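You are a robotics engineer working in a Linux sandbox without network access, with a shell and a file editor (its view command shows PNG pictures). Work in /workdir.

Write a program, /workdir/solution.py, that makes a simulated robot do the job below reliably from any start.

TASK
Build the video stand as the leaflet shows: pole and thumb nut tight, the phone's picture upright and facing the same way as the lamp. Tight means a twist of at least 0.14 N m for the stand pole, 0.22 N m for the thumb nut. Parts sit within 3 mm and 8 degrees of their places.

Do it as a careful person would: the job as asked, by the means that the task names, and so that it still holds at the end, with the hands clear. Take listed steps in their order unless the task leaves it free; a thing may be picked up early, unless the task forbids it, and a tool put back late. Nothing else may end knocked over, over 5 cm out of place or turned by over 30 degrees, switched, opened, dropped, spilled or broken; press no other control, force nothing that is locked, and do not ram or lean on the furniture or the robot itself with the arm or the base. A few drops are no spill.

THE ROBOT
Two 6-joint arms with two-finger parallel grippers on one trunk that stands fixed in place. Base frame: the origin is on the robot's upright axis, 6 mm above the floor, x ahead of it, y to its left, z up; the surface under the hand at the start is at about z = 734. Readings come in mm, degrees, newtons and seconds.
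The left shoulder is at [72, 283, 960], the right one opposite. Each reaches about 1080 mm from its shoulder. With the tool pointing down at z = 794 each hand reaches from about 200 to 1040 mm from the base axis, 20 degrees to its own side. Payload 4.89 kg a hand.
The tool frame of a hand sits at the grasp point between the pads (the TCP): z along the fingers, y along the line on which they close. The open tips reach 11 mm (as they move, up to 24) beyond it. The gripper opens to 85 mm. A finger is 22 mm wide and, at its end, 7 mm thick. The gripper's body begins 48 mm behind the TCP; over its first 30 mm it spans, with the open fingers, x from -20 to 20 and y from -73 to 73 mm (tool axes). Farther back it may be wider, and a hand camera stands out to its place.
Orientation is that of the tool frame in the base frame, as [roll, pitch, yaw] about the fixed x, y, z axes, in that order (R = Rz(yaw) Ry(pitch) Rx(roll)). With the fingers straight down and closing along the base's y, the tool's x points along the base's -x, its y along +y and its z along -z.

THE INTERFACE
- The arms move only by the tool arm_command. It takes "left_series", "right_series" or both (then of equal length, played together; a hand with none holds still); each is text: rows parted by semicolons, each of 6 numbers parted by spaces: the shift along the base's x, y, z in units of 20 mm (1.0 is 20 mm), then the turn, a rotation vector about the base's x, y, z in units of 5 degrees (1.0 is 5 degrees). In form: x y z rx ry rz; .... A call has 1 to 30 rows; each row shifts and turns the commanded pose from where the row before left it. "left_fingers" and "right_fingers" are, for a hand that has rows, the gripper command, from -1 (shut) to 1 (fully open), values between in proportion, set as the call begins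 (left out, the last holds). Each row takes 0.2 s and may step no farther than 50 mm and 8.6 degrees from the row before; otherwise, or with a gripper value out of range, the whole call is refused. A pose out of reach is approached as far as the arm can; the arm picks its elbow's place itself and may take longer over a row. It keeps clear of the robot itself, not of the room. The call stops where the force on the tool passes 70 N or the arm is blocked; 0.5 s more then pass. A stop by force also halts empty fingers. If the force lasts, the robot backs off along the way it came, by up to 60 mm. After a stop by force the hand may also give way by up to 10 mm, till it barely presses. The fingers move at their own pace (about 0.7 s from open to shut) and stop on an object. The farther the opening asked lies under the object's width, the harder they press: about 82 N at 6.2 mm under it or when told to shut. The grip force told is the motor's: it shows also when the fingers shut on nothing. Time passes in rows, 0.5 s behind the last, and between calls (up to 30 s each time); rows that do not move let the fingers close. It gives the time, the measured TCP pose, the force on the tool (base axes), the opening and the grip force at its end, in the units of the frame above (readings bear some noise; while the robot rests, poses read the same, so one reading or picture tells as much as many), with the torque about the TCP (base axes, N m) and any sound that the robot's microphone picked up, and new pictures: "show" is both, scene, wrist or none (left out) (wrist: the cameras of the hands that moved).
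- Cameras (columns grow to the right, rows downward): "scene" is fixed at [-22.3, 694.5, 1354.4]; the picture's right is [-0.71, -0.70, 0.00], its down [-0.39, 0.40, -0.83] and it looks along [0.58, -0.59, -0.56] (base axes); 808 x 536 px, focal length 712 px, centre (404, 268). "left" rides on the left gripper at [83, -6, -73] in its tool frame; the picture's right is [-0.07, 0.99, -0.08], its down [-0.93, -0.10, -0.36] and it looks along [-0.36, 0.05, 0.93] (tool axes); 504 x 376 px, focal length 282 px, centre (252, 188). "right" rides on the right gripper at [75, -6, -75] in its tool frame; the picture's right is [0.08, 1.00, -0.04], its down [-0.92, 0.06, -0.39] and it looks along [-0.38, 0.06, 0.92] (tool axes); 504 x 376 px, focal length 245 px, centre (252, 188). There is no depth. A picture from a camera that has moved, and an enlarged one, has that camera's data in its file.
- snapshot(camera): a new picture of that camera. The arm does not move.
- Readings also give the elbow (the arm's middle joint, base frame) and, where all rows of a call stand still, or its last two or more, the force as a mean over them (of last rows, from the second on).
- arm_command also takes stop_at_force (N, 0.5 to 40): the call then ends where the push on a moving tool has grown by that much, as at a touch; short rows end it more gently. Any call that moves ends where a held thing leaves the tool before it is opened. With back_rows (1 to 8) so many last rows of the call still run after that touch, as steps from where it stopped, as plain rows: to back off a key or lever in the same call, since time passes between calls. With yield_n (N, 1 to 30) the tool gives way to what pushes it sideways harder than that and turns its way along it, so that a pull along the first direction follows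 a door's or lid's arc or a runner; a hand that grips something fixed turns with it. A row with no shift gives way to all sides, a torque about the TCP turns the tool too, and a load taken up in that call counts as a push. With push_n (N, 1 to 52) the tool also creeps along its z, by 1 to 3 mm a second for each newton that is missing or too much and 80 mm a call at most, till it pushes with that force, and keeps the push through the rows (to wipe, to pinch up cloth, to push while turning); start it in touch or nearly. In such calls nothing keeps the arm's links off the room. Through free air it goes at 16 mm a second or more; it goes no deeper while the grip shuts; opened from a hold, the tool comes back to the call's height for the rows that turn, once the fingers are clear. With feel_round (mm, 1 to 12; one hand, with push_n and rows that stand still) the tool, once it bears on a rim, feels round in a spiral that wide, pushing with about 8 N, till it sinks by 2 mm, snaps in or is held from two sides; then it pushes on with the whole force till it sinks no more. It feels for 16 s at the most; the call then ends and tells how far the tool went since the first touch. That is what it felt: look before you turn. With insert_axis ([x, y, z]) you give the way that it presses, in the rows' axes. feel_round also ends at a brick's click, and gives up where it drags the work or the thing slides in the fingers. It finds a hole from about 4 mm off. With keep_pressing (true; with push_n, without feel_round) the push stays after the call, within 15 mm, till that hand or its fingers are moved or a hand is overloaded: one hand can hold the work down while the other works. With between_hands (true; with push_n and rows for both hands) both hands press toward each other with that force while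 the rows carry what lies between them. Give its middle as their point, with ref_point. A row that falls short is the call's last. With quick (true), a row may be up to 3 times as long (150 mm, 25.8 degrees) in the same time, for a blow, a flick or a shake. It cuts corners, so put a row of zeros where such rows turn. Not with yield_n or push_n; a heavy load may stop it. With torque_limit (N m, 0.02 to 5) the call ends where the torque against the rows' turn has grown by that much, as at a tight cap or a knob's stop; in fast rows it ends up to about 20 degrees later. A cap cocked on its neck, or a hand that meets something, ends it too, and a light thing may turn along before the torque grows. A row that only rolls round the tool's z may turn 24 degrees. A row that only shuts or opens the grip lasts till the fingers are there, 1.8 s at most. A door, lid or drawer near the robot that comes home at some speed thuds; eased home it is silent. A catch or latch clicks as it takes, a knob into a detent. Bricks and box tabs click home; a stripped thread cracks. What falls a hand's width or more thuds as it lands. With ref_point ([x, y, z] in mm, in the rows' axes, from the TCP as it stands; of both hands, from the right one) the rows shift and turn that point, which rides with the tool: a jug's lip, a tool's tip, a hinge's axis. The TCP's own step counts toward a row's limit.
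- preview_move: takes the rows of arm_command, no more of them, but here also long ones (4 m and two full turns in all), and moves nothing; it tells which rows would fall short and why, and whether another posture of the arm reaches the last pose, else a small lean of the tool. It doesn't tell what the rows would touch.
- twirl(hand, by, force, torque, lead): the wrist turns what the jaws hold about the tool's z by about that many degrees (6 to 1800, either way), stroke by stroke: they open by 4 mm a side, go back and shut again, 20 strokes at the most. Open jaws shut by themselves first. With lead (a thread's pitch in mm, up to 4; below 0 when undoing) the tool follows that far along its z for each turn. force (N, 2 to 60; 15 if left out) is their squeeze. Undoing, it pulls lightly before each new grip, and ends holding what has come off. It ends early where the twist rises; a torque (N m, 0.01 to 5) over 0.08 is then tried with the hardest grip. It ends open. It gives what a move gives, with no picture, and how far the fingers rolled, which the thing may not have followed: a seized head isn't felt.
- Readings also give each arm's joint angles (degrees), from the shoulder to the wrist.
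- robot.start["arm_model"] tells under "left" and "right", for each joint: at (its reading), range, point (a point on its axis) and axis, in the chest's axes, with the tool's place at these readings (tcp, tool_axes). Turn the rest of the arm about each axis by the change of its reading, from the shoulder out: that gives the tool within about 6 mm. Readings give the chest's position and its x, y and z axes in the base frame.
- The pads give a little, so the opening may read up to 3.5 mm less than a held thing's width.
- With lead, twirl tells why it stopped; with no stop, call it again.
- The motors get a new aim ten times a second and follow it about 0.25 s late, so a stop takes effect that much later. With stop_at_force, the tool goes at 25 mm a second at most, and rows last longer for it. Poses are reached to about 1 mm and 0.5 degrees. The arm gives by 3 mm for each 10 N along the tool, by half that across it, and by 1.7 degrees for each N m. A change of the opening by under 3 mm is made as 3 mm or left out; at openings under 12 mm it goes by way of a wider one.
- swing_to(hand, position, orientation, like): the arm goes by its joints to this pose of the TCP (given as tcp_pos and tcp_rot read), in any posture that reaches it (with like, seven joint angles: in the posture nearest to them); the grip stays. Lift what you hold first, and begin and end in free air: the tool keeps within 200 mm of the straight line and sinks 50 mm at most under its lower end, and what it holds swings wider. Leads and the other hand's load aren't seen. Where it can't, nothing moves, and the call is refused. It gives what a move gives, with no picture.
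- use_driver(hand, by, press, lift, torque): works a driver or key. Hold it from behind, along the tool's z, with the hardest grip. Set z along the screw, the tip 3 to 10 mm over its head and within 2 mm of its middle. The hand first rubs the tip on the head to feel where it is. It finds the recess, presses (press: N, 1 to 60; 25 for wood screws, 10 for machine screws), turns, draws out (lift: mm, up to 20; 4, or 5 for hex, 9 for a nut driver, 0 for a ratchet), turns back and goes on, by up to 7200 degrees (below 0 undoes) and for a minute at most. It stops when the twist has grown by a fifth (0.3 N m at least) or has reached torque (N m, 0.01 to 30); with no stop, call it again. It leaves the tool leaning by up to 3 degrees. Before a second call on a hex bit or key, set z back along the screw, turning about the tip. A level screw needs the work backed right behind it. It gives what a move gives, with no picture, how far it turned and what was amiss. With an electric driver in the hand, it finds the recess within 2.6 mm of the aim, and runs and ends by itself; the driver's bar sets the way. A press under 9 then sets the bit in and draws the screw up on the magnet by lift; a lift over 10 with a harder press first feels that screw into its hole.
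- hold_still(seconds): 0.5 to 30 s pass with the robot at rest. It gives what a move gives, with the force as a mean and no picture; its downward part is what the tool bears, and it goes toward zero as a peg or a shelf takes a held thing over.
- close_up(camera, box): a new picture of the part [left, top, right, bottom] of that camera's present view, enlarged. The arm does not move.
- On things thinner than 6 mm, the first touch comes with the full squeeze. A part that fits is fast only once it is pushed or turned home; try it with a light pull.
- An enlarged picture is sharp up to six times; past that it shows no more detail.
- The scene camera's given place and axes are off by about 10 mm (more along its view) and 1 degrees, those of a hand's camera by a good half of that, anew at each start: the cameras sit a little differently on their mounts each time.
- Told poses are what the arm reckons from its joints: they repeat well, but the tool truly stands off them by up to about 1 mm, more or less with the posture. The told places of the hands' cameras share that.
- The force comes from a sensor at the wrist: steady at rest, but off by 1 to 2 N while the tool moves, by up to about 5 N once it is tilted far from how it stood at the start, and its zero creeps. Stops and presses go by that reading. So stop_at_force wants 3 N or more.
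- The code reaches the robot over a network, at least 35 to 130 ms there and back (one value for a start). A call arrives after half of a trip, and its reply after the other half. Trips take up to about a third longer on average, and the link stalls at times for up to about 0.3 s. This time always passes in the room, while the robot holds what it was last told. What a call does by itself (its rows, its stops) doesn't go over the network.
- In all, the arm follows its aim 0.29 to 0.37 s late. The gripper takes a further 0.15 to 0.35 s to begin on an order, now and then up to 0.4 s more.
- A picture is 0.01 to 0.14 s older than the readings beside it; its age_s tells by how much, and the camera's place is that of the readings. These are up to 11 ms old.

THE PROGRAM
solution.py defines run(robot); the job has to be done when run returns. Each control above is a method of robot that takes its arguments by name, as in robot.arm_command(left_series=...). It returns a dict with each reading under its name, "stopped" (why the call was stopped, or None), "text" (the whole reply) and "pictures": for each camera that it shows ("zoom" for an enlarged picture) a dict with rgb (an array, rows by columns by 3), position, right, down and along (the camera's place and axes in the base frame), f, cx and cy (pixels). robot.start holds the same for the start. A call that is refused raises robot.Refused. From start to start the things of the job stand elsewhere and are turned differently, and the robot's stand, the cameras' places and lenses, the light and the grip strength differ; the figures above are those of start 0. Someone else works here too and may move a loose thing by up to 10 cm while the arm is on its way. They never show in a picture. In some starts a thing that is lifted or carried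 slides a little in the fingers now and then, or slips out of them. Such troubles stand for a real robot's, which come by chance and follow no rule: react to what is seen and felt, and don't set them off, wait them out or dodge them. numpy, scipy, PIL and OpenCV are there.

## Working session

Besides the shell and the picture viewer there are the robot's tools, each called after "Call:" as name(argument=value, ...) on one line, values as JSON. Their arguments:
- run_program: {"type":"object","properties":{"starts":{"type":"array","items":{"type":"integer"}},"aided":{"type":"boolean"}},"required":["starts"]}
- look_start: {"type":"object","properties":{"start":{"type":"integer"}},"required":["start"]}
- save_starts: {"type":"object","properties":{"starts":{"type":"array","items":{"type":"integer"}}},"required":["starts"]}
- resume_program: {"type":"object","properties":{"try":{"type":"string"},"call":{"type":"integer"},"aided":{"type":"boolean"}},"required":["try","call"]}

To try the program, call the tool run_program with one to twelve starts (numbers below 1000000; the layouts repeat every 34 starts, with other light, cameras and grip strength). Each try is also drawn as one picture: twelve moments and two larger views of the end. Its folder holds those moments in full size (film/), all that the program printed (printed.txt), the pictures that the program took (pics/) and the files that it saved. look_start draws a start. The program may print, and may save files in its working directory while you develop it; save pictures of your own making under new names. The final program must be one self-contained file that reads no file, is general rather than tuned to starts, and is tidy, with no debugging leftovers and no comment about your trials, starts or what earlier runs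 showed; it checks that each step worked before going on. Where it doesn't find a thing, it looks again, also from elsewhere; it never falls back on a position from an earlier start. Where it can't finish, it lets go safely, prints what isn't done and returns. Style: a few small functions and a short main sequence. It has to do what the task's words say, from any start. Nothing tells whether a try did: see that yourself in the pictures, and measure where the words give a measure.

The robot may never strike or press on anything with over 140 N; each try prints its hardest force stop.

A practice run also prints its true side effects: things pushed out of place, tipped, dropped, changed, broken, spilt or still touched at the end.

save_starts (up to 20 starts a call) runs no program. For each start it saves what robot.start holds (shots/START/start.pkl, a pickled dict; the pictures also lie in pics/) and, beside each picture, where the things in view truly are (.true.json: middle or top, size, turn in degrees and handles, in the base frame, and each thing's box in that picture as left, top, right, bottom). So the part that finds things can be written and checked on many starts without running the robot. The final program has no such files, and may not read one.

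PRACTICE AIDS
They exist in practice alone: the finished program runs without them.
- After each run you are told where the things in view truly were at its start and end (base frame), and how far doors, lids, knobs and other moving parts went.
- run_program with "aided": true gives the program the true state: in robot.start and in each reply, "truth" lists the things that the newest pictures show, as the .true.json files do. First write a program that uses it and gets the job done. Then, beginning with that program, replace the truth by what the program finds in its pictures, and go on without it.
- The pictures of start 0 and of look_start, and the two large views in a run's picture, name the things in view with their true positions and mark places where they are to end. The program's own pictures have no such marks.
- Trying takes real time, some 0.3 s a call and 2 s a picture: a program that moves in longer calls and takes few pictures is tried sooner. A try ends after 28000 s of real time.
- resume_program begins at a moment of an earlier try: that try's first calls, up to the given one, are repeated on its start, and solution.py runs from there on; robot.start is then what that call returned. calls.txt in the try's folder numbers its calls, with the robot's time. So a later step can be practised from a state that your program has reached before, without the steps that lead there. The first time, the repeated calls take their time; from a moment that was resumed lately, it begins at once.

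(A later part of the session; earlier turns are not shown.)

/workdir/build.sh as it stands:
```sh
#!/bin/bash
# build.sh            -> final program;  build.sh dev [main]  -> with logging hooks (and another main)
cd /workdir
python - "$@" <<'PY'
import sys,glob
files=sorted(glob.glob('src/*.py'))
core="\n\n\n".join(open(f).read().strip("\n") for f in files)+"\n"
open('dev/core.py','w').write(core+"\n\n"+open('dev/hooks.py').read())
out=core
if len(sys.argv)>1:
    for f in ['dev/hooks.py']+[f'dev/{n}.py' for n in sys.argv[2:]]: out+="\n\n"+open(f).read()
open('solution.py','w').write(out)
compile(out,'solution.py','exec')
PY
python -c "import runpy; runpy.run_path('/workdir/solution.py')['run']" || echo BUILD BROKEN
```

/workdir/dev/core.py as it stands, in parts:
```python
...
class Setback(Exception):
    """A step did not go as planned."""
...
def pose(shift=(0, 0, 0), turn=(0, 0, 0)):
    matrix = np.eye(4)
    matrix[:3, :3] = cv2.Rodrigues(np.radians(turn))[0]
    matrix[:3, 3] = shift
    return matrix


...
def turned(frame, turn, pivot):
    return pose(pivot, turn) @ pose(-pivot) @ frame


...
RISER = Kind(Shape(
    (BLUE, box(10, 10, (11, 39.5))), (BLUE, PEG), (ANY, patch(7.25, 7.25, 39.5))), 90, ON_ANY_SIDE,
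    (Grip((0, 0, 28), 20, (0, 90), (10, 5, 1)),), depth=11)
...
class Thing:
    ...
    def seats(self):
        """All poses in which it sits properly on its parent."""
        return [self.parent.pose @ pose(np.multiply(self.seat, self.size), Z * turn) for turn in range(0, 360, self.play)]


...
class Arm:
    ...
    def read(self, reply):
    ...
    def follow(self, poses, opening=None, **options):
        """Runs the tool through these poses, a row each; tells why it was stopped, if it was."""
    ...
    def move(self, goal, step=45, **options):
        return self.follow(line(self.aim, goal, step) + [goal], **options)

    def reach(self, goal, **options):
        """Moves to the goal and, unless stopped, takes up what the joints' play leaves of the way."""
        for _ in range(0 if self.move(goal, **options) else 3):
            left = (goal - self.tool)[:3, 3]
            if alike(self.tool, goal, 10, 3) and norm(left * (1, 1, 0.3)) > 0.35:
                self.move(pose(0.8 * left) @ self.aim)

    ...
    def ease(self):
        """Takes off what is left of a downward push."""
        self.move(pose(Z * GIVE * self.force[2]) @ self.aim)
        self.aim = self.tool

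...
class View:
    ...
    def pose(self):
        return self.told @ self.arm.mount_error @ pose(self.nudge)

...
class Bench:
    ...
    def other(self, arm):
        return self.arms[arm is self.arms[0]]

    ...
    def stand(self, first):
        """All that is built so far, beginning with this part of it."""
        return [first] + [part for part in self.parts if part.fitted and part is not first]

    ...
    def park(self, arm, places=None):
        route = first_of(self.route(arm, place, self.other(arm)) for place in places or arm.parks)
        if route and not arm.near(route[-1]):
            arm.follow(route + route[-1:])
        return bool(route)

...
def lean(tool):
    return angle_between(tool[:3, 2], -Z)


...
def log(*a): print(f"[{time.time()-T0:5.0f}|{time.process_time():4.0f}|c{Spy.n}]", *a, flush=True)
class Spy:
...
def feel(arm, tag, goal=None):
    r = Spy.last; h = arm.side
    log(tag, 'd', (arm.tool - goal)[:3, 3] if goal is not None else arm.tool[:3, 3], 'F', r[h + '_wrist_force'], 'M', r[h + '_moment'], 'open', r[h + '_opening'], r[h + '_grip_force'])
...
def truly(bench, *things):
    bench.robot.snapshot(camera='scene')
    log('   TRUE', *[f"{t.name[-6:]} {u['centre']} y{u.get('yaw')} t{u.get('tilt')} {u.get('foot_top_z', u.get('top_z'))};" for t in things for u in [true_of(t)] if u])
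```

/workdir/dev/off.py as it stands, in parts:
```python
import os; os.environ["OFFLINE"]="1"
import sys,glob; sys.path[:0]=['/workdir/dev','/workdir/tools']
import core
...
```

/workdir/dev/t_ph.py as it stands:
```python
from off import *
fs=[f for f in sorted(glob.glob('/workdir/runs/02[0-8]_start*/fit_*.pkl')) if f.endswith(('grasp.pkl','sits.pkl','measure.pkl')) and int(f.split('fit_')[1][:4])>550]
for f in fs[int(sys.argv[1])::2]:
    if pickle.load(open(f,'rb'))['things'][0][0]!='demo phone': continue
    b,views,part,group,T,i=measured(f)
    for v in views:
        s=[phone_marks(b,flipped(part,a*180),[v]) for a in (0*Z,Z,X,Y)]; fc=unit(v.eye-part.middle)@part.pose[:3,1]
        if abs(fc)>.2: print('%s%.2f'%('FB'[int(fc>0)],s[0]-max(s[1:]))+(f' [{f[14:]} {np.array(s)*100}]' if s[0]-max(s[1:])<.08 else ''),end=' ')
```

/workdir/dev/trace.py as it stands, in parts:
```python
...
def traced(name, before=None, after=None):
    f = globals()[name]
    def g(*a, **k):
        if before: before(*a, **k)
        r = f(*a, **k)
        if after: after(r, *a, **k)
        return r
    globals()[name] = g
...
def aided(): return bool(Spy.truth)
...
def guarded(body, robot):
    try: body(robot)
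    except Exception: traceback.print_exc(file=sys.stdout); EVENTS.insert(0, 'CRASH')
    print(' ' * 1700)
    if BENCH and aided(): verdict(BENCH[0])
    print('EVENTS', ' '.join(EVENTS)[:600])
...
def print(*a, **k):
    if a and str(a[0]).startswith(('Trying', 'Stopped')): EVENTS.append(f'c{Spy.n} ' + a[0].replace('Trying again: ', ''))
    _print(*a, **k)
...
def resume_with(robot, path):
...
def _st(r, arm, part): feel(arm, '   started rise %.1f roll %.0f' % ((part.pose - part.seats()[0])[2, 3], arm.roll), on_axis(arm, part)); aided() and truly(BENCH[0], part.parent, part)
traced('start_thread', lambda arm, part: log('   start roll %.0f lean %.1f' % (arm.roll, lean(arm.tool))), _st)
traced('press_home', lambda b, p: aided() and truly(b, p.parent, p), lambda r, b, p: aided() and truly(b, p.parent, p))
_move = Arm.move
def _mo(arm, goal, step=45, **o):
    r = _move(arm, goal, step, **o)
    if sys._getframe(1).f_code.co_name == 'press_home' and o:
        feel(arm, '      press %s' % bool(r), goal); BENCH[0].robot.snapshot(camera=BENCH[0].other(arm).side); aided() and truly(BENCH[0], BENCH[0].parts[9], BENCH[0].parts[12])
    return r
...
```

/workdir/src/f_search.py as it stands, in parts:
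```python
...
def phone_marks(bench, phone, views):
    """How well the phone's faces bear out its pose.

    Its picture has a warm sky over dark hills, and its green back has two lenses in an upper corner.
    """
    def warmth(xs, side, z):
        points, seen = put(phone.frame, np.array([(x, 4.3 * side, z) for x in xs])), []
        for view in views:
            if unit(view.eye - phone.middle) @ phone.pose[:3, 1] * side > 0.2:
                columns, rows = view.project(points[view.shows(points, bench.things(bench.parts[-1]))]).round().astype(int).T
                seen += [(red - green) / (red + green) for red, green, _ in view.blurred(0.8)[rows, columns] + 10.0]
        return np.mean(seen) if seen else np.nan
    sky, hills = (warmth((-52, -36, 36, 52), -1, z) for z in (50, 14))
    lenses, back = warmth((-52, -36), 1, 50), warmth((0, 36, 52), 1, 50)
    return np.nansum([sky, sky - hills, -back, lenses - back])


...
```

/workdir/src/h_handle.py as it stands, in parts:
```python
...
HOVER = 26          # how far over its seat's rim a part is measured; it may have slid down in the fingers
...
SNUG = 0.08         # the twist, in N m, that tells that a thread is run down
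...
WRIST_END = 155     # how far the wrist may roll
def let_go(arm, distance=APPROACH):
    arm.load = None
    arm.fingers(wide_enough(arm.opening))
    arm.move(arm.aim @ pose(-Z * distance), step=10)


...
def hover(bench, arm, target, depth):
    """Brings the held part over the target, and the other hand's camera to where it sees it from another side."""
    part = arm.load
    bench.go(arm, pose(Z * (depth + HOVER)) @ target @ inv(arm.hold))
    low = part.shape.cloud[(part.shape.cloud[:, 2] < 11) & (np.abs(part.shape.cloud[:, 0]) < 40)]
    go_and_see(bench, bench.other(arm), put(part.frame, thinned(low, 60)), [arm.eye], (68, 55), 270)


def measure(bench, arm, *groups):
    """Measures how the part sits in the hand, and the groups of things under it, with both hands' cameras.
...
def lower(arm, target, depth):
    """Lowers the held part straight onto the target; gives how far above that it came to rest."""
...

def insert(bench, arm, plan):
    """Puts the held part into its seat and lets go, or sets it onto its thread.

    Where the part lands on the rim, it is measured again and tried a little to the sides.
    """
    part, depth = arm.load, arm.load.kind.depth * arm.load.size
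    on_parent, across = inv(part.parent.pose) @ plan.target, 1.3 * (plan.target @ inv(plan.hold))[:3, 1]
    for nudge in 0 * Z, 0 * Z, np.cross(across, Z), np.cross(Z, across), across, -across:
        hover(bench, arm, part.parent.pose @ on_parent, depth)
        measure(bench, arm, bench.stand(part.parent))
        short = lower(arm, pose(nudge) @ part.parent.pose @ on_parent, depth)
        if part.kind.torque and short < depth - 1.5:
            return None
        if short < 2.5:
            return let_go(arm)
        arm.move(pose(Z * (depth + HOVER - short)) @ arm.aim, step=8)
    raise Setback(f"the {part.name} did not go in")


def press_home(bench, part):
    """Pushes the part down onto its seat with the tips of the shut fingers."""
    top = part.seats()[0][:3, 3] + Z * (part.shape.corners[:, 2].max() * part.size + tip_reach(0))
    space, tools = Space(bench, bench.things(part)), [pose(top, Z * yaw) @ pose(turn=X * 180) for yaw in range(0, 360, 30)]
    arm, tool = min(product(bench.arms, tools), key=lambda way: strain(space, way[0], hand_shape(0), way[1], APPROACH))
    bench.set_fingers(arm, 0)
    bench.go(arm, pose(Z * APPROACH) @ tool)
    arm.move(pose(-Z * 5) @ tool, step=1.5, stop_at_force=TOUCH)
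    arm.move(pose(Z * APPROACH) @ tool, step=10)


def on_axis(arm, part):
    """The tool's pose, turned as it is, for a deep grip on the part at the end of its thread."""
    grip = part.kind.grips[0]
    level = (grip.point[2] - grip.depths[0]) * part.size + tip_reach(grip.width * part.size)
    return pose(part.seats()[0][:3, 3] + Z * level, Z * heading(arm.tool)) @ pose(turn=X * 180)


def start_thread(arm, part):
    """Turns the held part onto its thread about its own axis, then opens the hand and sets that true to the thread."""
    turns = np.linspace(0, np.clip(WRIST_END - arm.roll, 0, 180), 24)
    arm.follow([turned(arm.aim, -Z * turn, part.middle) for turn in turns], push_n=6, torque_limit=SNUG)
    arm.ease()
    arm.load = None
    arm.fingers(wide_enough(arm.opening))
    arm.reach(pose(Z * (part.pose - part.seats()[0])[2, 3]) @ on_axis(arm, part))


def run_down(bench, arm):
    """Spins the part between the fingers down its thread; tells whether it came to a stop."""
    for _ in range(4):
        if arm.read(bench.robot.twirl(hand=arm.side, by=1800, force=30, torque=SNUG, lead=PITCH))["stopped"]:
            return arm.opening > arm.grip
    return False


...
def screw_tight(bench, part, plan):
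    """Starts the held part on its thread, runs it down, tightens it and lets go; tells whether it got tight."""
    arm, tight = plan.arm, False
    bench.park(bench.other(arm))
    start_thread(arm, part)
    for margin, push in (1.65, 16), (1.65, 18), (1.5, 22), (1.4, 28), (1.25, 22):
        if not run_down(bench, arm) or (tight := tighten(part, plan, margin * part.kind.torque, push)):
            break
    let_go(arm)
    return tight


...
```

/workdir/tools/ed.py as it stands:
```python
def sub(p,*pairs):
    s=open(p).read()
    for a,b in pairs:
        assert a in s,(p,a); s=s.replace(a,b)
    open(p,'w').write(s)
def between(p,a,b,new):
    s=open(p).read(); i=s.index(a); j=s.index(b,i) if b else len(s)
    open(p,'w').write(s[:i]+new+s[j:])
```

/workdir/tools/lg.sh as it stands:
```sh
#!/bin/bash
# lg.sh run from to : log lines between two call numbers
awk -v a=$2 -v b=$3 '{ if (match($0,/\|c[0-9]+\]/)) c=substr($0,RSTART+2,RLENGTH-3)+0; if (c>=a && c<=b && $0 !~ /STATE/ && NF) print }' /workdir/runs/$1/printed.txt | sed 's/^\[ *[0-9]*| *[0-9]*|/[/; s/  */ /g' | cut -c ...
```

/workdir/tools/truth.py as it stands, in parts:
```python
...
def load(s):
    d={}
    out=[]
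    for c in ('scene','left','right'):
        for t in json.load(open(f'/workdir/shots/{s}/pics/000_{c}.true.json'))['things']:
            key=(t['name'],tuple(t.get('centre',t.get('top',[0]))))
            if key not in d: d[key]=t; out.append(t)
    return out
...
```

View /workdir/runs/028_start21/film.png

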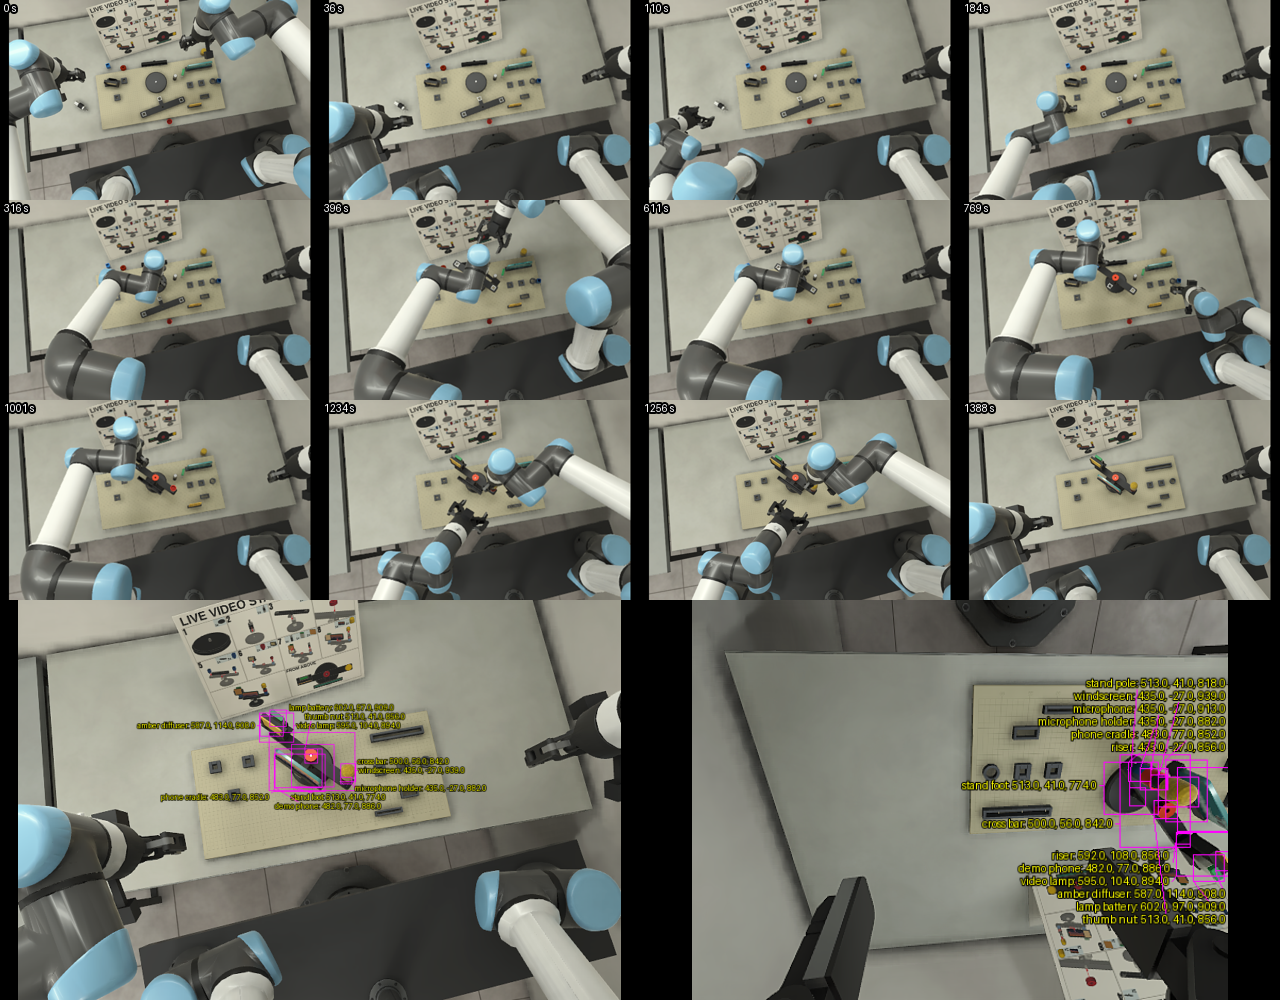

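```bash
cd /workdir && cat > /tmp/e.py <<'E'
import sys; sys.path.insert(0,'/workdir/tools')
from ed import *
sub('src/f_search.py',('''    lenses, back = warmth((-52, -36), 1, 50), warmth((0, 36, 52), 1, 50)
    return np.nansum([sky, sky - hills, -back, lenses - back])
''','''    lenses, blank, back = warmth((-52, -36), 1, 50), warmth((-15, 36, 52), 1, 50), warmth((-40, 0, 40), 1, 32)
    return np.nansum([sky, sky - hills, -back, lenses - blank, 0.03 * phone.pose[2, 2]])
'''))
p='src/h_handle.py'
between(p,'def insert(','def press_home(','''def catch_thread(arm):
    """Presses the held part onto its thread and turns it about its own axis; tells whether it then stands a light pull."""
    part = arm.load
    arm.move(turned(arm.aim, Z * max(0, arm.roll + 180 - WRIST_END), part.middle))
    arm.follow([turned(arm.aim, -Z * turn, part.middle) for turn in range(0, 180, 7)], push_n=6, torque_limit=SNUG)
    arm.ease()
    rest, slack = arm.aim, arm.force[2]
    arm.move(pose(Z * 3) @ rest, step=1)
    caught = arm.force[2] < slack - 3
    if caught:
        arm.move(rest)
    return caught


def insert(bench, arm, plan):
    """Puts the held part into its seat, or starts it on its thread.

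    Where the part lands on the rim, it is measured again and tried a little to the sides.
    """
    part, depth = arm.load, arm.load.kind.depth * arm.load.size
    on_parent, across = inv(part.parent.pose) @ plan.target, 1.3 * (plan.target @ inv(plan.hold))[:3, 1]
    for nudge in 0 * Z, 0 * Z, np.cross(across, Z), np.cross(Z, across), across, -across:
        hover(bench, arm, part.parent.pose @ on_parent, depth)
        measure(bench, arm, bench.stand(part.parent))
        short = lower(arm, pose(nudge) @ part.parent.pose @ on_parent, depth)
        if part.kind.torque:
            bench.park(bench.other(arm))
        if catch_thread(arm) if part.kind.torque else short < 2.5:
            return
        arm.move(pose(Z * (depth + HOVER - short)) @ arm.aim, step=8)
    raise Setback(f"the {part.name} did not go in")


''')
E
python /tmp/e.py; ./build.sh dev trace; dev/par.sh t_ph.py 0 1 | tr ' ' '\n' | grep "^B" | tr '\n' ' '
```

```text
B0.28 B0.25 B0.42 B0.17 B0.20 B0.26 
```

```bash
cd /workdir && cat > /tmp/e.py <<'E'
import sys; sys.path.insert(0,'/workdir/tools')
from ed import *
p='src/h_handle.py'
between(p,'def catch_thread(','def press_home(','''def catch_thread(bench, arm):
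    """Presses the held part onto its thread and turns it about its own axis; tells whether it then stands a light pull."""
    def clockwise(angle):
        return [turned(arm.aim, -Z * turn, arm.load.middle) for turn in np.linspace(0, angle, int(abs(angle)) // 8 + 2)]
    bench.park(bench.other(arm))
    arm.follow(clockwise(min(0, WRIST_END - 180 - arm.roll)))
    arm.follow(clockwise(180), push_n=6, torque_limit=SNUG)
    arm.ease()
    rest = arm.aim
    if caught := arm.move(pose(Z * 7) @ rest, step=0.8, stop_at_force=3.5):
        arm.move(rest)
    return caught


def insert(bench, arm, plan):
    """Puts the held part into its seat and lets go, or starts it on its thread.

    Where the part lands on the rim, it is measured again and tried a little to the sides.
    """
    part, depth = arm.load, arm.load.kind.depth * arm.load.size
    on_parent, across = inv(part.parent.pose) @ plan.target, 1.3 * (plan.target @ inv(plan.hold))[:3, 1]
    for nudge in 0 * Z, 0 * Z, np.cross(across, Z), np.cross(Z, across), across, -across:
        hover(bench, arm, part.parent.pose @ on_parent, depth)
        measure(bench, arm, bench.stand(part.parent))
        above, short = arm.aim, lower(arm, pose(nudge) @ part.parent.pose @ on_parent, depth)
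        if short < 2.5 and not part.kind.torque:
            return let_go(arm)
        if short < depth + 2 and part.kind.torque and catch_thread(bench, arm):
            return None
        arm.move(pose(Z * (above - arm.aim)[2, 3]) @ arm.aim, step=8)
    raise Setback(f"the {part.name} did not go in")


''')
between(p,'def start_thread(','def run_down(','')
sub(p,('''    """Starts the held part on its thread, runs it down, tightens it and lets go; tells whether it got tight."""
    arm, tight = plan.arm, False
    bench.park(bench.other(arm))
    start_thread(arm, part)
''','''    """Sets the hand true to the thread, runs the part down, tightens it and lets go; tells whether it got tight."""
    arm, tight = plan.arm, False
    bench.park(bench.other(arm))
    let_go(arm, 0)
    arm.reach(pose(Z * (part.pose - part.seats()[0])[2, 3]) @ on_axis(arm, part))
'''))
s=open('dev/trace.py').read().split('\n'); s=[l for l in s if 'start_thread' not in l and not l.startswith('def _st')]
s.append('''def _ct(r, b, arm):
    part = arm.load; feel(arm, '   caught %s rise %.1f roll %.0f' % (bool(r), (part.pose - part.seats()[0])[2, 3], arm.roll), on_axis(arm, part)); aided() and truly(b, part.parent, part)
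    r or EVENTS.append(f'c{Spy.n} uncaught')
traced('catch_thread', lambda b, arm: log('   start roll %.0f lean %.1f' % (arm.roll, lean(arm.tool))), _ct)''')
open('dev/trace.py','w').write('\n'.join(s)+'\n')
E
python /tmp/e.py; cat > dev/main_x.py <<'E'
_i = install
def install(b, p):
    if p.kind is STOP: raise Setback('enough')
    _i(b, p)
STOP = RISER
_m2 = Arm.move
def _mo2(arm, goal, step=45, **o):
    r = _m2(arm, goal, step, **o)
    if step == 0.8: feel(arm, '     pull %s' % bool(r), goal)
    return r
Arm.move = _mo2
_low = lower; N = [0]
def lower(arm, target, depth):
    N[0] += 1
    return _low(arm, pose(arm.tool[:3, 1] * 4 * (N[0] == 1)) @ target, depth)
def run(robot): resume_with(robot, '/workdir/runs/028_start1/state_thumb_nut.pkl')
E
./build.sh dev trace main_x
```

```text
(no output)
```

Call:
resume_program(try="028_start1", call=206, aided=true)

```text
start 1: the program ran to its end; ended at 806 s after 124 calls; force stops 0; side effects: none; picture: runs/029_start1/film.png
truly, at the start (base frame, mm): stand foot middle [527.0, -48.0, 761.0], turned -105.0 degrees; cross bar middle [403.0, -5.0, 753.0], turned 75.0 degrees; riser middle [478.0, 258.0, 766.0], turned 10.0 degrees; riser middle [655.0, -197.0, 755.0], turned -52.0 degrees; phone cradle middle [723.0, 188.0, 751.0], turned -2.0 degrees; demo phone middle [513.0, -265.0, 778.0], turned 75.0 degrees; video lamp middle [686.0, -36.0, 760.0], turned -149.0 degrees; amber diffuser middle [340.0, -155.0, 774.0], turned -105.0 degrees; lamp battery middle [308.0, -158.0, 775.0], turned -9.0 degrees; microphone holder middle [596.0, -292.0, 749.0], turned -117.0 degrees; microphone middle [458.0, -325.0, 778.0], turned -168.0 degrees; windscreen middle [530.0, -156.0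, 765.0]; stand pole middle [453.0, 134.0, 760.0], turned -19.0 degrees; thumb nut middle [434.0, 261.0, 755.0], turned -11.0 degrees; beige work board middle [483.0, -27.0, 748.0], turned -105.0 degrees; video stand leaflet middle [855.0, -161.0, 868.0], turned -99.0 degrees
truly, at the end (base frame, mm): stand foot middle [529.0, -48.0, 761.0], turned -109.0 degrees; cross bar middle [516.0, -33.0, 827.0], turned -139.0 degrees; riser middle [478.0, 258.0, 766.0], turned 10.0 degrees; riser middle [655.0, -197.0, 755.0], turned -52.0 degrees; phone cradle middle [723.0, 188.0, 751.0], turned -2.0 degrees; demo phone middle [513.0, -266.0, 778.0], turned 75.0 degrees; video lamp middle [686.0, -36.0, 760.0], turned -149.0 degrees; amber diffuser middle [342.0, -155.0, 774.0], turned -105.0 degrees; lamp battery middle [308.0, -159.0, 775.0], turned -9.0 degrees; microphone holder middle [596.0, -292.0, 749.0], turned -117.0 degrees; microphone middle [458.0, -325.0, 778.0], turned -169.0 degrees; windscreen middle [531.0, -156.0, 765.0]; stand pole middle [529.0, -48.0, 803.0], turned 90.0 degrees; thumb nut middle [529.0, -48.0, 840.0], turned 0.0 degrees
 moved [-0.8 -0.   0.3] [ 0.2 -0.5 -1.7] stand pole 0.64 moved [-0.2 -0.1  0.2] [ 0.  0. -0.]
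The thumb nut is in its place.
Stopped: enough. Not fitted: lamp's riser, microphone's riser, phone cradle, microphone holder, video lamp, microphone, amber diffuser, lamp battery, windscreen, demo phone
                                                                                                                                                                                                                                                                                                                                                                                                                                                                                                                                                                                                                                                                                                                                                                                                                                                                                                                                                                                                                                                                                                                                                                                                                                                                                                                                                                                                                                                                                                                                                                                                                                                                                                                                                                    
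[ 1006|   8|c330] VERDICT BAD ["lamp's riser", "microphone's riser", 'phone cradle', 'microphone holder', 'video lamp', 'microphone', 'amber diffuser', 'lamp battery', 'windscreen', 'demo phone', 'video lamp yaw', 'demo phone yaw'] | riser 236.8/0 riser 380.7/0 radle 313.4/1 older 564.1/62  lamp 170.9/31 phone 141.9/0 fuser 361.5/7 ttery 399.7/0 creen 187.6/0 phone 500.2/0 yaw -10 yaw -146 turns [-109.0, 90.0, 0.0] were [[-109.0, 90.0, 0.0]]
EVENTS c242 uncaught c326 Stopped: enough. Not fitted:
```

```bash
cd /workdir && tools/lg.sh 029_start1 206 330 160 | grep -v "fit \|sight" | sed 's/\.0\([],]\)/\1/g' | head -26
```

```text
[c206] ===== thumb nut
[c214] grasp thumb nut left cost 1.9 w 29.8 lean 0/0 err [-1.5 -1. 0. 0. 0. ]
[c224] held d [-0.4 0.7 0.2] F [0.3, 0.5, 1] M [-0.04, 0.04, 0.01] open 30.8 54.4
[c236] lowered 9.5 d [-0.6 -0.3 9.5] F [-0.1, -0.1, 0.9] M [0.03, -0.03, -0.01] open 30.0 54.6
[c236] start roll -16 lean 0.2
[c241] pull False d [-0.3 1.2 -0.9] F [0.5, 0.5, 0.1] M [-0.05, 0.06, -0.02] open 30.0 54.7
[c241] caught False rise 15.4 roll 155 d [ 1.6 4.6 17.1] F [0.5, 0.5, 0.1] M [-0.05, 0.06, -0.02] open 30.0 54.7
[c242] TRUE d pole [528, -48, 803] y91.0 t0 [764, 842]; mb nut [529, -44, 856] y-176.0 t2 [848, 864];
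[c254] lowered 8.6 d [ 0.4 -0.2 8.6] F [-0.1, -0.3, 1.4] M [-0.04, -0.04, 0.01] open 28.5 55.0
[c254] start roll -15 lean 1.5
[c259] pull True d [ 0. 0.1 -7. ] F [-3.5, 0.3, 1.4] M [0.04, 0.15, -0.01] open 28.5 55.2
[c260] caught True rise 8.1 roll 154 d [-0.8 0.9 9.2] F [-5.8, 2.9, 2.9] M [0.08, 0.17, -0.01] open 28.5 54.4
[c261] TRUE d pole [528, -48, 803] y97.0 t0 [764, 842]; mb nut [528, -48, 848] y-165.0 t0 [840, 856];
[c268] < twirl ['hand', 'by', 'force', 'torque', 'lead'] fingers rolled: 900.0 | strokes: 6
[c269] < twirl ['hand', 'by', 'force', 'torque', 'lead'] fingers rolled: 900.0 | strokes: 6
[c270] < twirl ['hand', 'by', 'force', 'torque', 'lead'] fingers rolled: 487.0 | strokes: 5 | stopped: the twist at the wrist rose to the torque asked for
[c270] snug roll 90 d [-0.1 1.2 2.2] F [0.2, 0.2, 0.2] M [0.01, 0.03, 0] open 42.9 0.1
[c271] TRUE d foot [528, -48, 761] y-108.0 t0 [747, 774]; d pole [528, -48, 803] y94.0 t0 [764, 842]; ss bar [515, -34, 827] y-135.0 t
[c310] tighten True 0.36 push 16 roll 126 d [ 0.3 0.6 -0.1] F [-1.9, -1.2, 6.4] M [0.01, 0.03, 0.22] open 28.5 54.7
[c310] Mz 2 1 -2 -8 -9 -13 -5 6 8 9 8 11 12 12 14 15 15 17 18 17 16 19 19 21 21 26 26 23 24 26 31 28 29 29 34 38
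[c311] TRUE d foot [529, -48, 761] y-109.0 t0 [747, 774]; d pole [529, -48, 803] y90.0 t0 [764, 842]; ss bar [516, -33, 827] y-139.0 t
The thumb nut is in its place.
Stopped: enough. Not fitted: lamp's riser, microphone's riser, phone cradle, microphone holder, video lamp, microphone, amber diffuser, lamp battery, windscreen
[c330] VERDICT BAD ["lamp's riser", "microphone's riser", 'phone cradle', 'microphone holder', 'video lamp', 'microphone', 'amber diffuser', 'lamp battery', 'wi
EVENTS c242 uncaught c326 Stopped: enough. Not fitted:
```

```bash
cd /workdir && cat > /tmp/e.py <<'E'
import sys; sys.path.insert(0,'/workdir/tools')
from ed import *
p='src/h_handle.py'
sub(p,('''def catch_thread(bench, arm):
    """Presses the held part onto its thread and turns it about its own axis; tells whether it then stands a light pull."""
''','''def catch_thread(bench, arm, slack):
    """Presses the held part onto its thread and turns it about its own axis.

    Tells whether a light pull then loads the hand beyond the slack force that it felt in free air.
    """
'''),
('''    if caught := arm.move(pose(Z * 7) @ rest, step=0.8, stop_at_force=3.5):
        arm.move(rest)
''','''    arm.move(pose(Z * 4.5) @ rest, step=1)
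    if caught := arm.force[2] < slack - 2.5:
        arm.move(rest, step=1)
'''),
('''        above, short = arm.aim, lower(arm, pose(nudge) @ part.parent.pose @ on_parent, depth)
''','''        above, slack = arm.aim, arm.force[2]
        short = lower(arm, pose(nudge) @ part.parent.pose @ on_parent, depth)
'''),('catch_thread(bench, arm):\n            return None','catch_thread(bench, arm, slack):\n            return None'))
sub('dev/trace.py',('def _ct(r, b, arm):','def _ct(r, b, arm, slack):'),("lambda b, arm: log('   start roll %.0f lean %.1f' % (arm.roll, lean(arm.tool)))","lambda b, arm, slack: log('   start roll %.0f lean %.1f slack %.1f' % (arm.roll, lean(arm.tool), slack))"),
("    r = _move(arm, goal, step, **o)\n","    r = _move(arm, goal, step, **o)\n    if step == 1: feel(arm, '     pull', goal)\n"),("    print(' ' * 1700)\n","    print('-' * 1800)\n"))
E
python /tmp/e.py; ./build.sh dev trace
```

```text
(no output)
```

Call:
run_program(starts=[5,6,7,11,12], aided=true)

```text
start 5: the program ran to its end; ended at 1515 s after 800 calls; force stops 0; side effects: none; picture: runs/030_start5/film.png
truly, at the start (base frame, mm): stand foot middle [558.0, 6.0, 771.0], turned -52.0 degrees; cross bar middle [431.0, 24.0, 763.0], turned 100.0 degrees; riser middle [318.0, 156.0, 765.0], turned 15.0 degrees; riser middle [469.0, -252.0, 777.0], turned 133.0 degrees; phone cradle middle [426.0, 302.0, 773.0], turned -38.0 degrees; demo phone middle [660.0, -181.0, 789.0], turned 103.0 degrees; video lamp middle [662.0, 197.0, 775.0], turned -96.0 degrees; amber diffuser middle [449.0, -166.0, 786.0], turned -77.0 degrees; lamp battery middle [418.0, -309.0, 774.0], turned 133.0 degrees; microphone holder middle [687.0, -105.0, 775.0],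 turned -81.0 degrees; microphone middle [609.0, -343.0, 778.0], turned 176.0 degrees; windscreen middle [523.0, -133.0, 776.0]; stand pole middle [613.0, 132.0, 770.0], turned -106.0 degrees; thumb nut middle [351.0, 213.0, 765.0], turned 120.0 degrees; video stand leaflet middle [873.0, 74.0, 878.0], turned -85.0 degrees; beige work board middle [516.0, 21.0, 758.0], turned -77.0 degrees
truly, at the end (base frame, mm): stand foot middle [558.0, 7.0, 771.0], turned -25.0 degrees; cross bar middle [548.0, 26.0, 840.0], turned -152.0 degrees; riser middle [650.0, 56.0, 854.0], turned 28.0 degrees; riser middle [466.0, -41.0, 854.0], turned 117.0 degrees; phone cradle middle [536.0, 50.0, 850.0], turned 28.0 degrees; demo phone middle [536.0, 50.0, 884.0], turned -152.0 degrees; video lamp middle [652.0, 52.0, 893.0], turned -152.0 degrees; amber diffuser middle [646.0, 64.0, 907.0], turned -152.0 degrees; lamp battery middle [658.0, 43.0, 908.0], turned 28.0 degrees; microphone holder middle [465.0, -41.0, 880.0], turned -63.0 degrees; microphone middle [465.0, -40.0, 912.0], turned -179.0 degrees; windscreen middle [465.0, -40.0, 938.0]; stand pole middle [558.0, 7.0, 816.0], turned -43.0 degrees; thumb nut middle [558.0, 7.0, 854.0], turned -23.0 degrees
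en 0.53 moved [-0.9 -0.9 -0.1] [-3.9  3.1 -1.4] microphone 0.39 moved [-1.   2.9 -0.2] [ 0.   0.  -0.9]
The windscreen is in its place.
[ 2080| 167|c789] ===== demo phone
[ 2080| 167|c789] STATE demo_phone_again
[ 2092| 168|c795]    sight demo phone 2 views [-0.3 -0.2  0.  -0.4  0. ]
[ 2093| 168|c795]    fit sits demo phone 0.43 moved [-0.5  0.9 -0.2] [ 1.1  0.7 -0.2] phone cradle 0.48 moved [-0.3 -0.5  0.4] [-0.   0.   0.2]
The demo phone is in its place.
The video stand is built.
------------------------------------------------------------------------------------------------------------------------------------------------------------------------------------------------------------------------------------------------------------------------------------------------------------------------------------------------------------------------------------------------------------------------------------------------------------------------------------------------------------------------------------------------------------------------------------------------------------------------------------------------------------------------------------------------------------------------------------------------------------------------------------------------------------------------------------------------------------------------------------------------------------------------------------------------------------------------------------------------------------------------------------------------------------------------------------------------------------------------------------------------------------------------------------------------------------------------------------------------------------------------------------------------------------------------------------------------------------------------------------------------------------------------------------------------------------------------------------------------------------------------------------------------------------------------------------------------------------------------------------------------------------------------------------------------------------------------------------------------------------------------------------------------------------------------------------------------------------------------
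[ 2100| 169|c800] VERDICT OK | creen 2.2/0 yaw 0 yaw 0 turns [-25.0, -43.0, -23.0] were [[-25.0, -43.0, -23.0]]
EVENTS c472 the microphone holder did not go in. c613 the amber diffuser is no longer where it was.

start 6: the program ran to its end; ended at 1609 s after 809 calls; force stops 0; side effects: none; picture: runs/030_start6/film.png
truly, at the start (base frame, mm): stand foot middle [637.0, -18.0, 763.0], turned -66.0 degrees; cross bar middle [524.0, -37.0, 756.0], turned 96.0 degrees; riser middle [587.0, 124.0, 769.0], turned -34.0 degrees; riser middle [513.0, -327.0, 769.0], turned 51.0 degrees; phone cradle middle [447.0, 233.0, 765.0], turned 89.0 degrees; demo phone middle [723.0, -240.0, 781.0], turned 96.0 degrees; video lamp middle [686.0, 371.0, 767.0], turned 164.0 degrees; amber diffuser middle [521.0, -201.0, 777.0], turned -84.0 degrees; lamp battery middle [791.0, -227.0, 766.0], turned -128.0 degrees; microphone holder middle [777.0, -280.0, 767.0], turned -134.0 degrees; microphone middle [649.0, -340.0, 781.0], turned -52.0 degrees; windscreen middle [663.0, -166.0, 768.0]; stand pole middle [714.0, 73.0, 762.0], turned -8.0 degrees; thumb nut middle [776.0, 251.0, 746.0], turned -80.0 degrees; beige work board middle [607.0, -28.0, 751.0], turned -84.0 degrees
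truly, at the end (base frame, mm): stand foot middle [636.0, -17.0, 763.0], turned -61.0 degrees; cross bar middle [622.0, -2.0, 830.0], turned -136.0 degrees; riser middle [564.0, -87.0, 844.0], turned -47.0 degrees; riser middle [708.0, 54.0, 844.0], turned 44.0 degrees; phone cradle middle [604.0, 17.0, 840.0], turned 44.0 degrees; demo phone middle [604.0, 17.0, 873.0], turned -136.0 degrees; video lamp middle [712.0, 51.0, 881.0], turned -135.0 degrees; amber diffuser middle [703.0, 60.0, 895.0], turned -135.0 degrees; lamp battery middle [719.0, 44.0, 895.0], turned 44.0 degrees; microphone holder middle [564.0, -87.0, 869.0], turned -138.0 degrees; microphone middle [564.0, -86.0, 900.0], turned -59.0 degrees; windscreen middle [564.0, -86.0, 924.0]; stand pole middle [636.0, -17.0, 806.0], turned -37.0 degrees; thumb nut middle [636.0, -17.0, 843.0], turned 44.0 degrees
sits windscreen 0.32 moved [-0.7 -0.5 -0. ] [-2.4  3.  -0.2] microphone 0.40 moved [-1.2  1.   0. ] [-0.   0.  -0.4]
The windscreen is in its place.
[ 2163| 177|c798] ===== demo phone
[ 2163| 177|c798] STATE demo_phone_again
[ 2175| 177|c805]    sight demo phone 2 views [-0.6  0.  -0.  -0.2  0. ]
[ 2175| 178|c805]    fit sits demo phone 0.47 moved [-0.6  0.3 -0.4] [ 0.5  1.  -0.2] phone cradle 0.48 moved [ 0.4 -0.6  0.1] [-0. -0. -0.]
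The demo phone is in its place.
The video stand is built.
------------------------------------------------------------------------------------------------------------------------------------------------------------------------------------------------------------------------------------------------------------------------------------------------------------------------------------------------------------------------------------------------------------------------------------------------------------------------------------------------------------------------------------------------------------------------------------------------------------------------------------------------------------------------------------------------------------------------------------------------------------------------------------------------------------------------------------------------------------------------------------------------------------------------------------------------------------------------------------------------------------------------------------------------------------------------------------------------------------------------------------------------------------------------------------------------------------------------------------------------------------------------------------------------------------------------------------------------------------------------------------------------------------------------------------------------------------------------------------------------------------------------------------------------------------------------------------------------------------------------------------------------------------------------------------------------------------------------------------------------------------------------------------------------------------------------------------------------------------------------
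[ 2181| 178|c809] VERDICT OK | yaw 1 yaw 0 turns [-61.0, -37.0, 44.0] were [[-61.0, -38.0, 44.0]]
EVENTS c193 the cross bar slipped out of the fingers. c609 the lamp battery slipped out of the fingers.

start 7: the program ran to its end; ended at 1468 s after 713 calls; force stops 0; side effects: none; picture: runs/030_start7/film.png
truly, at the start (base frame, mm): stand foot middle [533.0, 127.0, 759.0], turned 53.0 degrees; cross bar middle [428.0, 46.0, 752.0], turned -79.0 degrees; riser middle [280.0, 343.0, 754.0], turned -137.0 degrees; riser middle [641.0, 30.0, 765.0], turned 94.0 degrees; phone cradle middle [521.0, 298.0, 761.0], turned -26.0 degrees; demo phone middle [638.0, -115.0, 776.0], turned 103.0 degrees; video lamp middle [345.0, 229.0, 774.0], turned -114.0 degrees; amber diffuser middle [438.0, -99.0, 773.0], turned -77.0 degrees; lamp battery middle [714.0, -68.0, 762.0], turned -51.0 degrees; microphone holder middle [521.0, -171.0, 763.0], turned -78.0 degrees; microphone middle [613.0, -256.0, 765.0], turned 167.0 degrees; windscreen middle [382.0, -174.0, 752.0]; stand pole middle [686.0, 273.0, 747.0], turned 59.0 degrees; thumb nut middle [323.0, 82.0, 743.0], turned 33.0 degrees; beige work board middle [502.0, 78.0, 747.0], turned -77.0 degrees; video stand leaflet middle [849.0, 152.0, 868.0], turned -76.0 degrees
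truly, at the end (base frame, mm): stand foot middle [533.0, 127.0, 759.0], turned 65.0 degrees; cross bar middle [515.0, 122.0, 824.0], turned -75.0 degrees; riser middle [509.0, 222.0, 838.0], turned -165.0 degrees; riser middle [559.0, 32.0, 838.0], turned 105.0 degrees; phone cradle middle [491.0, 116.0, 834.0], turned -75.0 degrees; demo phone middle [491.0, 116.0, 866.0], turned -75.0 degrees; video lamp middle [513.0, 223.0, 874.0], turned -75.0 degrees; amber diffuser middle [501.0, 220.0, 887.0], turned -75.0 degrees; lamp battery middle [523.0, 225.0, 888.0], turned -75.0 degrees; microphone holder middle [559.0, 32.0, 862.0], turned -75.0 degrees; microphone middle [559.0, 32.0, 892.0], turned 165.0 degrees; windscreen middle [559.0, 32.0, 916.0]; stand pole middle [533.0, 127.0, 801.0], turned 0.0 degrees; thumb nut middle [533.0, 127.0, 837.0], turned 57.0 degrees
bda> demo phone 0.14 moved [-0.  -0.1  3. ] [-0.2 -0.  -0.2]
[ 1944| 162|c699]    fit <lambda> demo phone 0.12 moved [-0.2  0.6  0.7] [ 0.8  0.2 -0.2]
[ 1944| 162|c699]    fit measure demo phone 0.44 moved [ 0.1  0.1 -0. ] [0.  0.  0.2] phone cradle 0.48 moved [-3.2 -1.6  1.8] [-0.   0.   0.1]
[ 1956| 162|c704]    lowered 0.5 d [0.2 0.  0.5] F [-0.2, -0.3, 0.3] M [0.08, 0.03, -0.02] open 8.0 47.1
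[ 1961| 163|c708]    fit sits demo phone 0.46 moved [ 0.2 -0.3 -0.1] [ 0.1 -0.3 -0. ] phone cradle 0.48 moved [ 0.1 -0.  -0. ] [ 0.  0. -0.]
The demo phone is in its place.
The video stand is built.
------------------------------------------------------------------------------------------------------------------------------------------------------------------------------------------------------------------------------------------------------------------------------------------------------------------------------------------------------------------------------------------------------------------------------------------------------------------------------------------------------------------------------------------------------------------------------------------------------------------------------------------------------------------------------------------------------------------------------------------------------------------------------------------------------------------------------------------------------------------------------------------------------------------------------------------------------------------------------------------------------------------------------------------------------------------------------------------------------------------------------------------------------------------------------------------------------------------------------------------------------------------------------------------------------------------------------------------------------------------------------------------------------------------------------------------------------------------------------------------------------------------------------------------------------------------------------------------------------------------------------------------------------------------------------------------------------------------------------------------------------------------------------------------------------------------------------------------------------------------------
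[ 1967| 163|c713] VERDICT OK | yaw 0 yaw 0 turns [65.0, 0.0, 57.0] were [[65.0, 0.0, 57.0]]
EVENTS

start 11: the program ran to its end; ended at 1359 s after 670 calls; force stops 0; side effects: none; picture: runs/030_start11/film.png
truly, at the start (base frame, mm): stand foot middle [687.0, 0.0, 755.0], turned 176.0 degrees; cross bar middle [579.0, -17.0, 748.0], turned 95.0 degrees; riser middle [784.0, 334.0, 749.0], turned 96.0 degrees; riser middle [580.0, -239.0, 761.0], turned -82.0 degrees; phone cradle middle [627.0, 254.0, 757.0], turned 115.0 degrees; demo phone middle [776.0, -224.0, 773.0], turned 95.0 degrees; video lamp middle [711.0, 376.0, 755.0], turned -49.0 degrees; amber diffuser middle [575.0, -180.0, 769.0], turned -85.0 degrees; lamp battery middle [653.0, -205.0, 770.0], turned -153.0 degrees; microphone holder middle [568.0, -320.0, 759.0], turned 41.0 degrees; microphone middle [656.0, -319.0, 773.0], turned -9.0 degrees; windscreen middle [643.0, -139.0, 759.0]; stand pole middle [657.0, 150.0, 754.0], turned -48.0 degrees; thumb nut middle [486.0, 82.0, 738.0], turned -102.0 degrees; beige work board middle [664.0, -10.0, 743.0], turned -85.0 degrees
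truly, at the end (base frame, mm): stand foot middle [683.0, -1.0, 755.0], turned 169.0 degrees; cross bar middle [668.0, -15.0, 822.0], turned -46.0 degrees; riser middle [612.0, 72.0, 836.0], turned 44.0 degrees; riser middle [753.0, -73.0, 836.0], turned -46.0 degrees; phone cradle middle [650.0, -33.0, 832.0], turned 135.0 degrees; demo phone middle [649.0, -32.0, 865.0], turned -45.0 degrees; video lamp middle [615.0, 75.0, 873.0], turned -46.0 degrees; amber diffuser middle [607.0, 66.0, 887.0], turned -46.0 degrees; lamp battery middle [622.0, 82.0, 887.0], turned -45.0 degrees; microphone holder middle [753.0, -73.0, 861.0], turned 41.0 degrees; microphone middle [753.0, -73.0, 892.0], turned -8.0 degrees; windscreen middle [753.0, -73.0, 916.0]; stand pole middle [683.0, -1.0, 798.0], turned 47.0 degrees; thumb nut middle [683.0, -1.0, 835.0], turned 169.0 degrees
1963| 175|c659]    sight windscreen 2 views [ 0.1  0.  -0.4  0.   0. ]
[ 1964| 175|c659]    fit sits windscreen 0.40 moved [-0.2  0.1 -0. ] [ 0.5  0.7 -0.2] microphone 0.56 moved [ 0.1 -0.2 -0.2] [0.  0.  0.1]
The windscreen is in its place.
[ 1964| 176|c659] ===== demo phone
[ 1964| 176|c659] STATE demo_phone_again
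[ 1974| 176|c665]    sight demo phone 2 views [ 0.1 -0.1 -0.8 -0.6  0. ]
[ 1975| 177|c665]    fit sits demo phone 0.46 moved [-1.5 -0.9 -0.8] [-1.7  2.2  0.2] phone cradle 0.50 moved [ 0.6  0.  -0.2] [ 0.  -0.   0.1]
The demo phone is in its place.
The video stand is built.
------------------------------------------------------------------------------------------------------------------------------------------------------------------------------------------------------------------------------------------------------------------------------------------------------------------------------------------------------------------------------------------------------------------------------------------------------------------------------------------------------------------------------------------------------------------------------------------------------------------------------------------------------------------------------------------------------------------------------------------------------------------------------------------------------------------------------------------------------------------------------------------------------------------------------------------------------------------------------------------------------------------------------------------------------------------------------------------------------------------------------------------------------------------------------------------------------------------------------------------------------------------------------------------------------------------------------------------------------------------------------------------------------------------------------------------------------------------------------------------------------------------------------------------------------------------------------------------------------------------------------------------------------------------------------------------------------------------------------------------------------------------------------------------------------------------------------------------------------------------------
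[ 1986| 177|c670] VERDICT OK | yaw 0 yaw 1 turns [169.0, 47.0, 169.0] were [[169.0, 46.0, 168.0]]
EVENTS

start 12: the program ran to its end; ended at 1538 s after 763 calls; force stops 0; side effects: none; picture: runs/030_start12/film.png
truly, at the start (base frame, mm): stand foot middle [581.0, 58.0, 769.0], turned -87.0 degrees; cross bar middle [469.0, 61.0, 761.0], turned -79.0 degrees; riser middle [719.0, 345.0, 763.0], turned -94.0 degrees; riser middle [620.0, -24.0, 774.0], turned -151.0 degrees; phone cradle middle [659.0, 405.0, 759.0], turned -108.0 degrees; demo phone middle [641.0, -167.0, 786.0], turned 89.0 degrees; video lamp middle [682.0, 266.0, 784.0], turned 171.0 degrees; amber diffuser middle [446.0, -101.0, 783.0], turned -91.0 degrees; lamp battery middle [601.0, -119.0, 783.0], turned -54.0 degrees; microphone holder middle [501.0, -299.0, 760.0], turned 29.0 degrees; microphone middle [577.0, -319.0, 775.0], turned -125.0 degrees; windscreen middle [741.0, -67.0, 761.0]; stand pole middle [391.0, 112.0, 757.0], turned -96.0 degrees; thumb nut middle [602.0, 293.0, 763.0], turned -41.0 degrees; beige work board middle [555.0, 59.0, 756.0], turned -91.0 degrees
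truly, at the end (base frame, mm): stand foot middle [581.0, 59.0, 769.0], turned -84.0 degrees; cross bar middle [564.0, 69.0, 835.0], turned -120.0 degrees; riser middle [531.0, -29.0, 849.0], turned -120.0 degrees; riser middle [632.0, 147.0, 849.0], turned -120.0 degrees; phone cradle middle [541.0, 82.0, 845.0], turned -120.0 degrees; demo phone middle [541.0, 81.0, 878.0], turned -120.0 degrees; video lamp middle [635.0, 145.0, 886.0], turned -120.0 degrees; amber diffuser middle [625.0, 151.0, 900.0], turned -120.0 degrees; lamp battery middle [644.0, 140.0, 901.0], turned 61.0 degrees; microphone holder middle [531.0, -29.0, 874.0], turned -122.0 degrees; microphone middle [531.0, -29.0, 905.0], turned -133.0 degrees; windscreen middle [532.0, -29.0, 929.0]; stand pole middle [581.0, 59.0, 812.0], turned 12.0 degrees; thumb nut middle [581.0, 59.0, 849.0], turned 145.0 degrees
076| 200|c750]    fit <lambda> demo phone 0.11 moved [ 1.3  1.1 -1.8] [-0.1  0.1 -0.1]
[ 2076| 201|c750]    fit measure demo phone 0.37 moved [-0.1  0.  -0. ] [ 0.1 -0.  -0. ] phone cradle 0.45 moved [-0.7  0.3 -0.2] [-0.  -0.   0.2]
[ 2091| 201|c754]    lowered 0.3 d [0.4 0.  0.3] F [-0.3, 0.5, 0.0] M [-0.03, -0.06, 0.0] open 8.1 65.2
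[ 2096| 201|c758]    fit sits demo phone 0.39 moved [-0.2 -0.7  0.2] [-0.3 -0.7 -0.4] phone cradle 0.45 moved [-0.1 -0.1  0.1] [-0.  -0.  -0.1]
The demo phone is in its place.
The video stand is built.
------------------------------------------------------------------------------------------------------------------------------------------------------------------------------------------------------------------------------------------------------------------------------------------------------------------------------------------------------------------------------------------------------------------------------------------------------------------------------------------------------------------------------------------------------------------------------------------------------------------------------------------------------------------------------------------------------------------------------------------------------------------------------------------------------------------------------------------------------------------------------------------------------------------------------------------------------------------------------------------------------------------------------------------------------------------------------------------------------------------------------------------------------------------------------------------------------------------------------------------------------------------------------------------------------------------------------------------------------------------------------------------------------------------------------------------------------------------------------------------------------------------------------------------------------------------------------------------------------------------------------------------------------------------------------------------------------------------------------------------------------------------------------------------------------------------------------------------------------------------------
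[ 2104| 202|c763] VERDICT OK | yaw 0 yaw 0 turns [-84.0, 12.0, 145.0] were [[-84.0, 12.0, 145.0]]
EVENTS c374 the microphone holder is no longer where it was.
```

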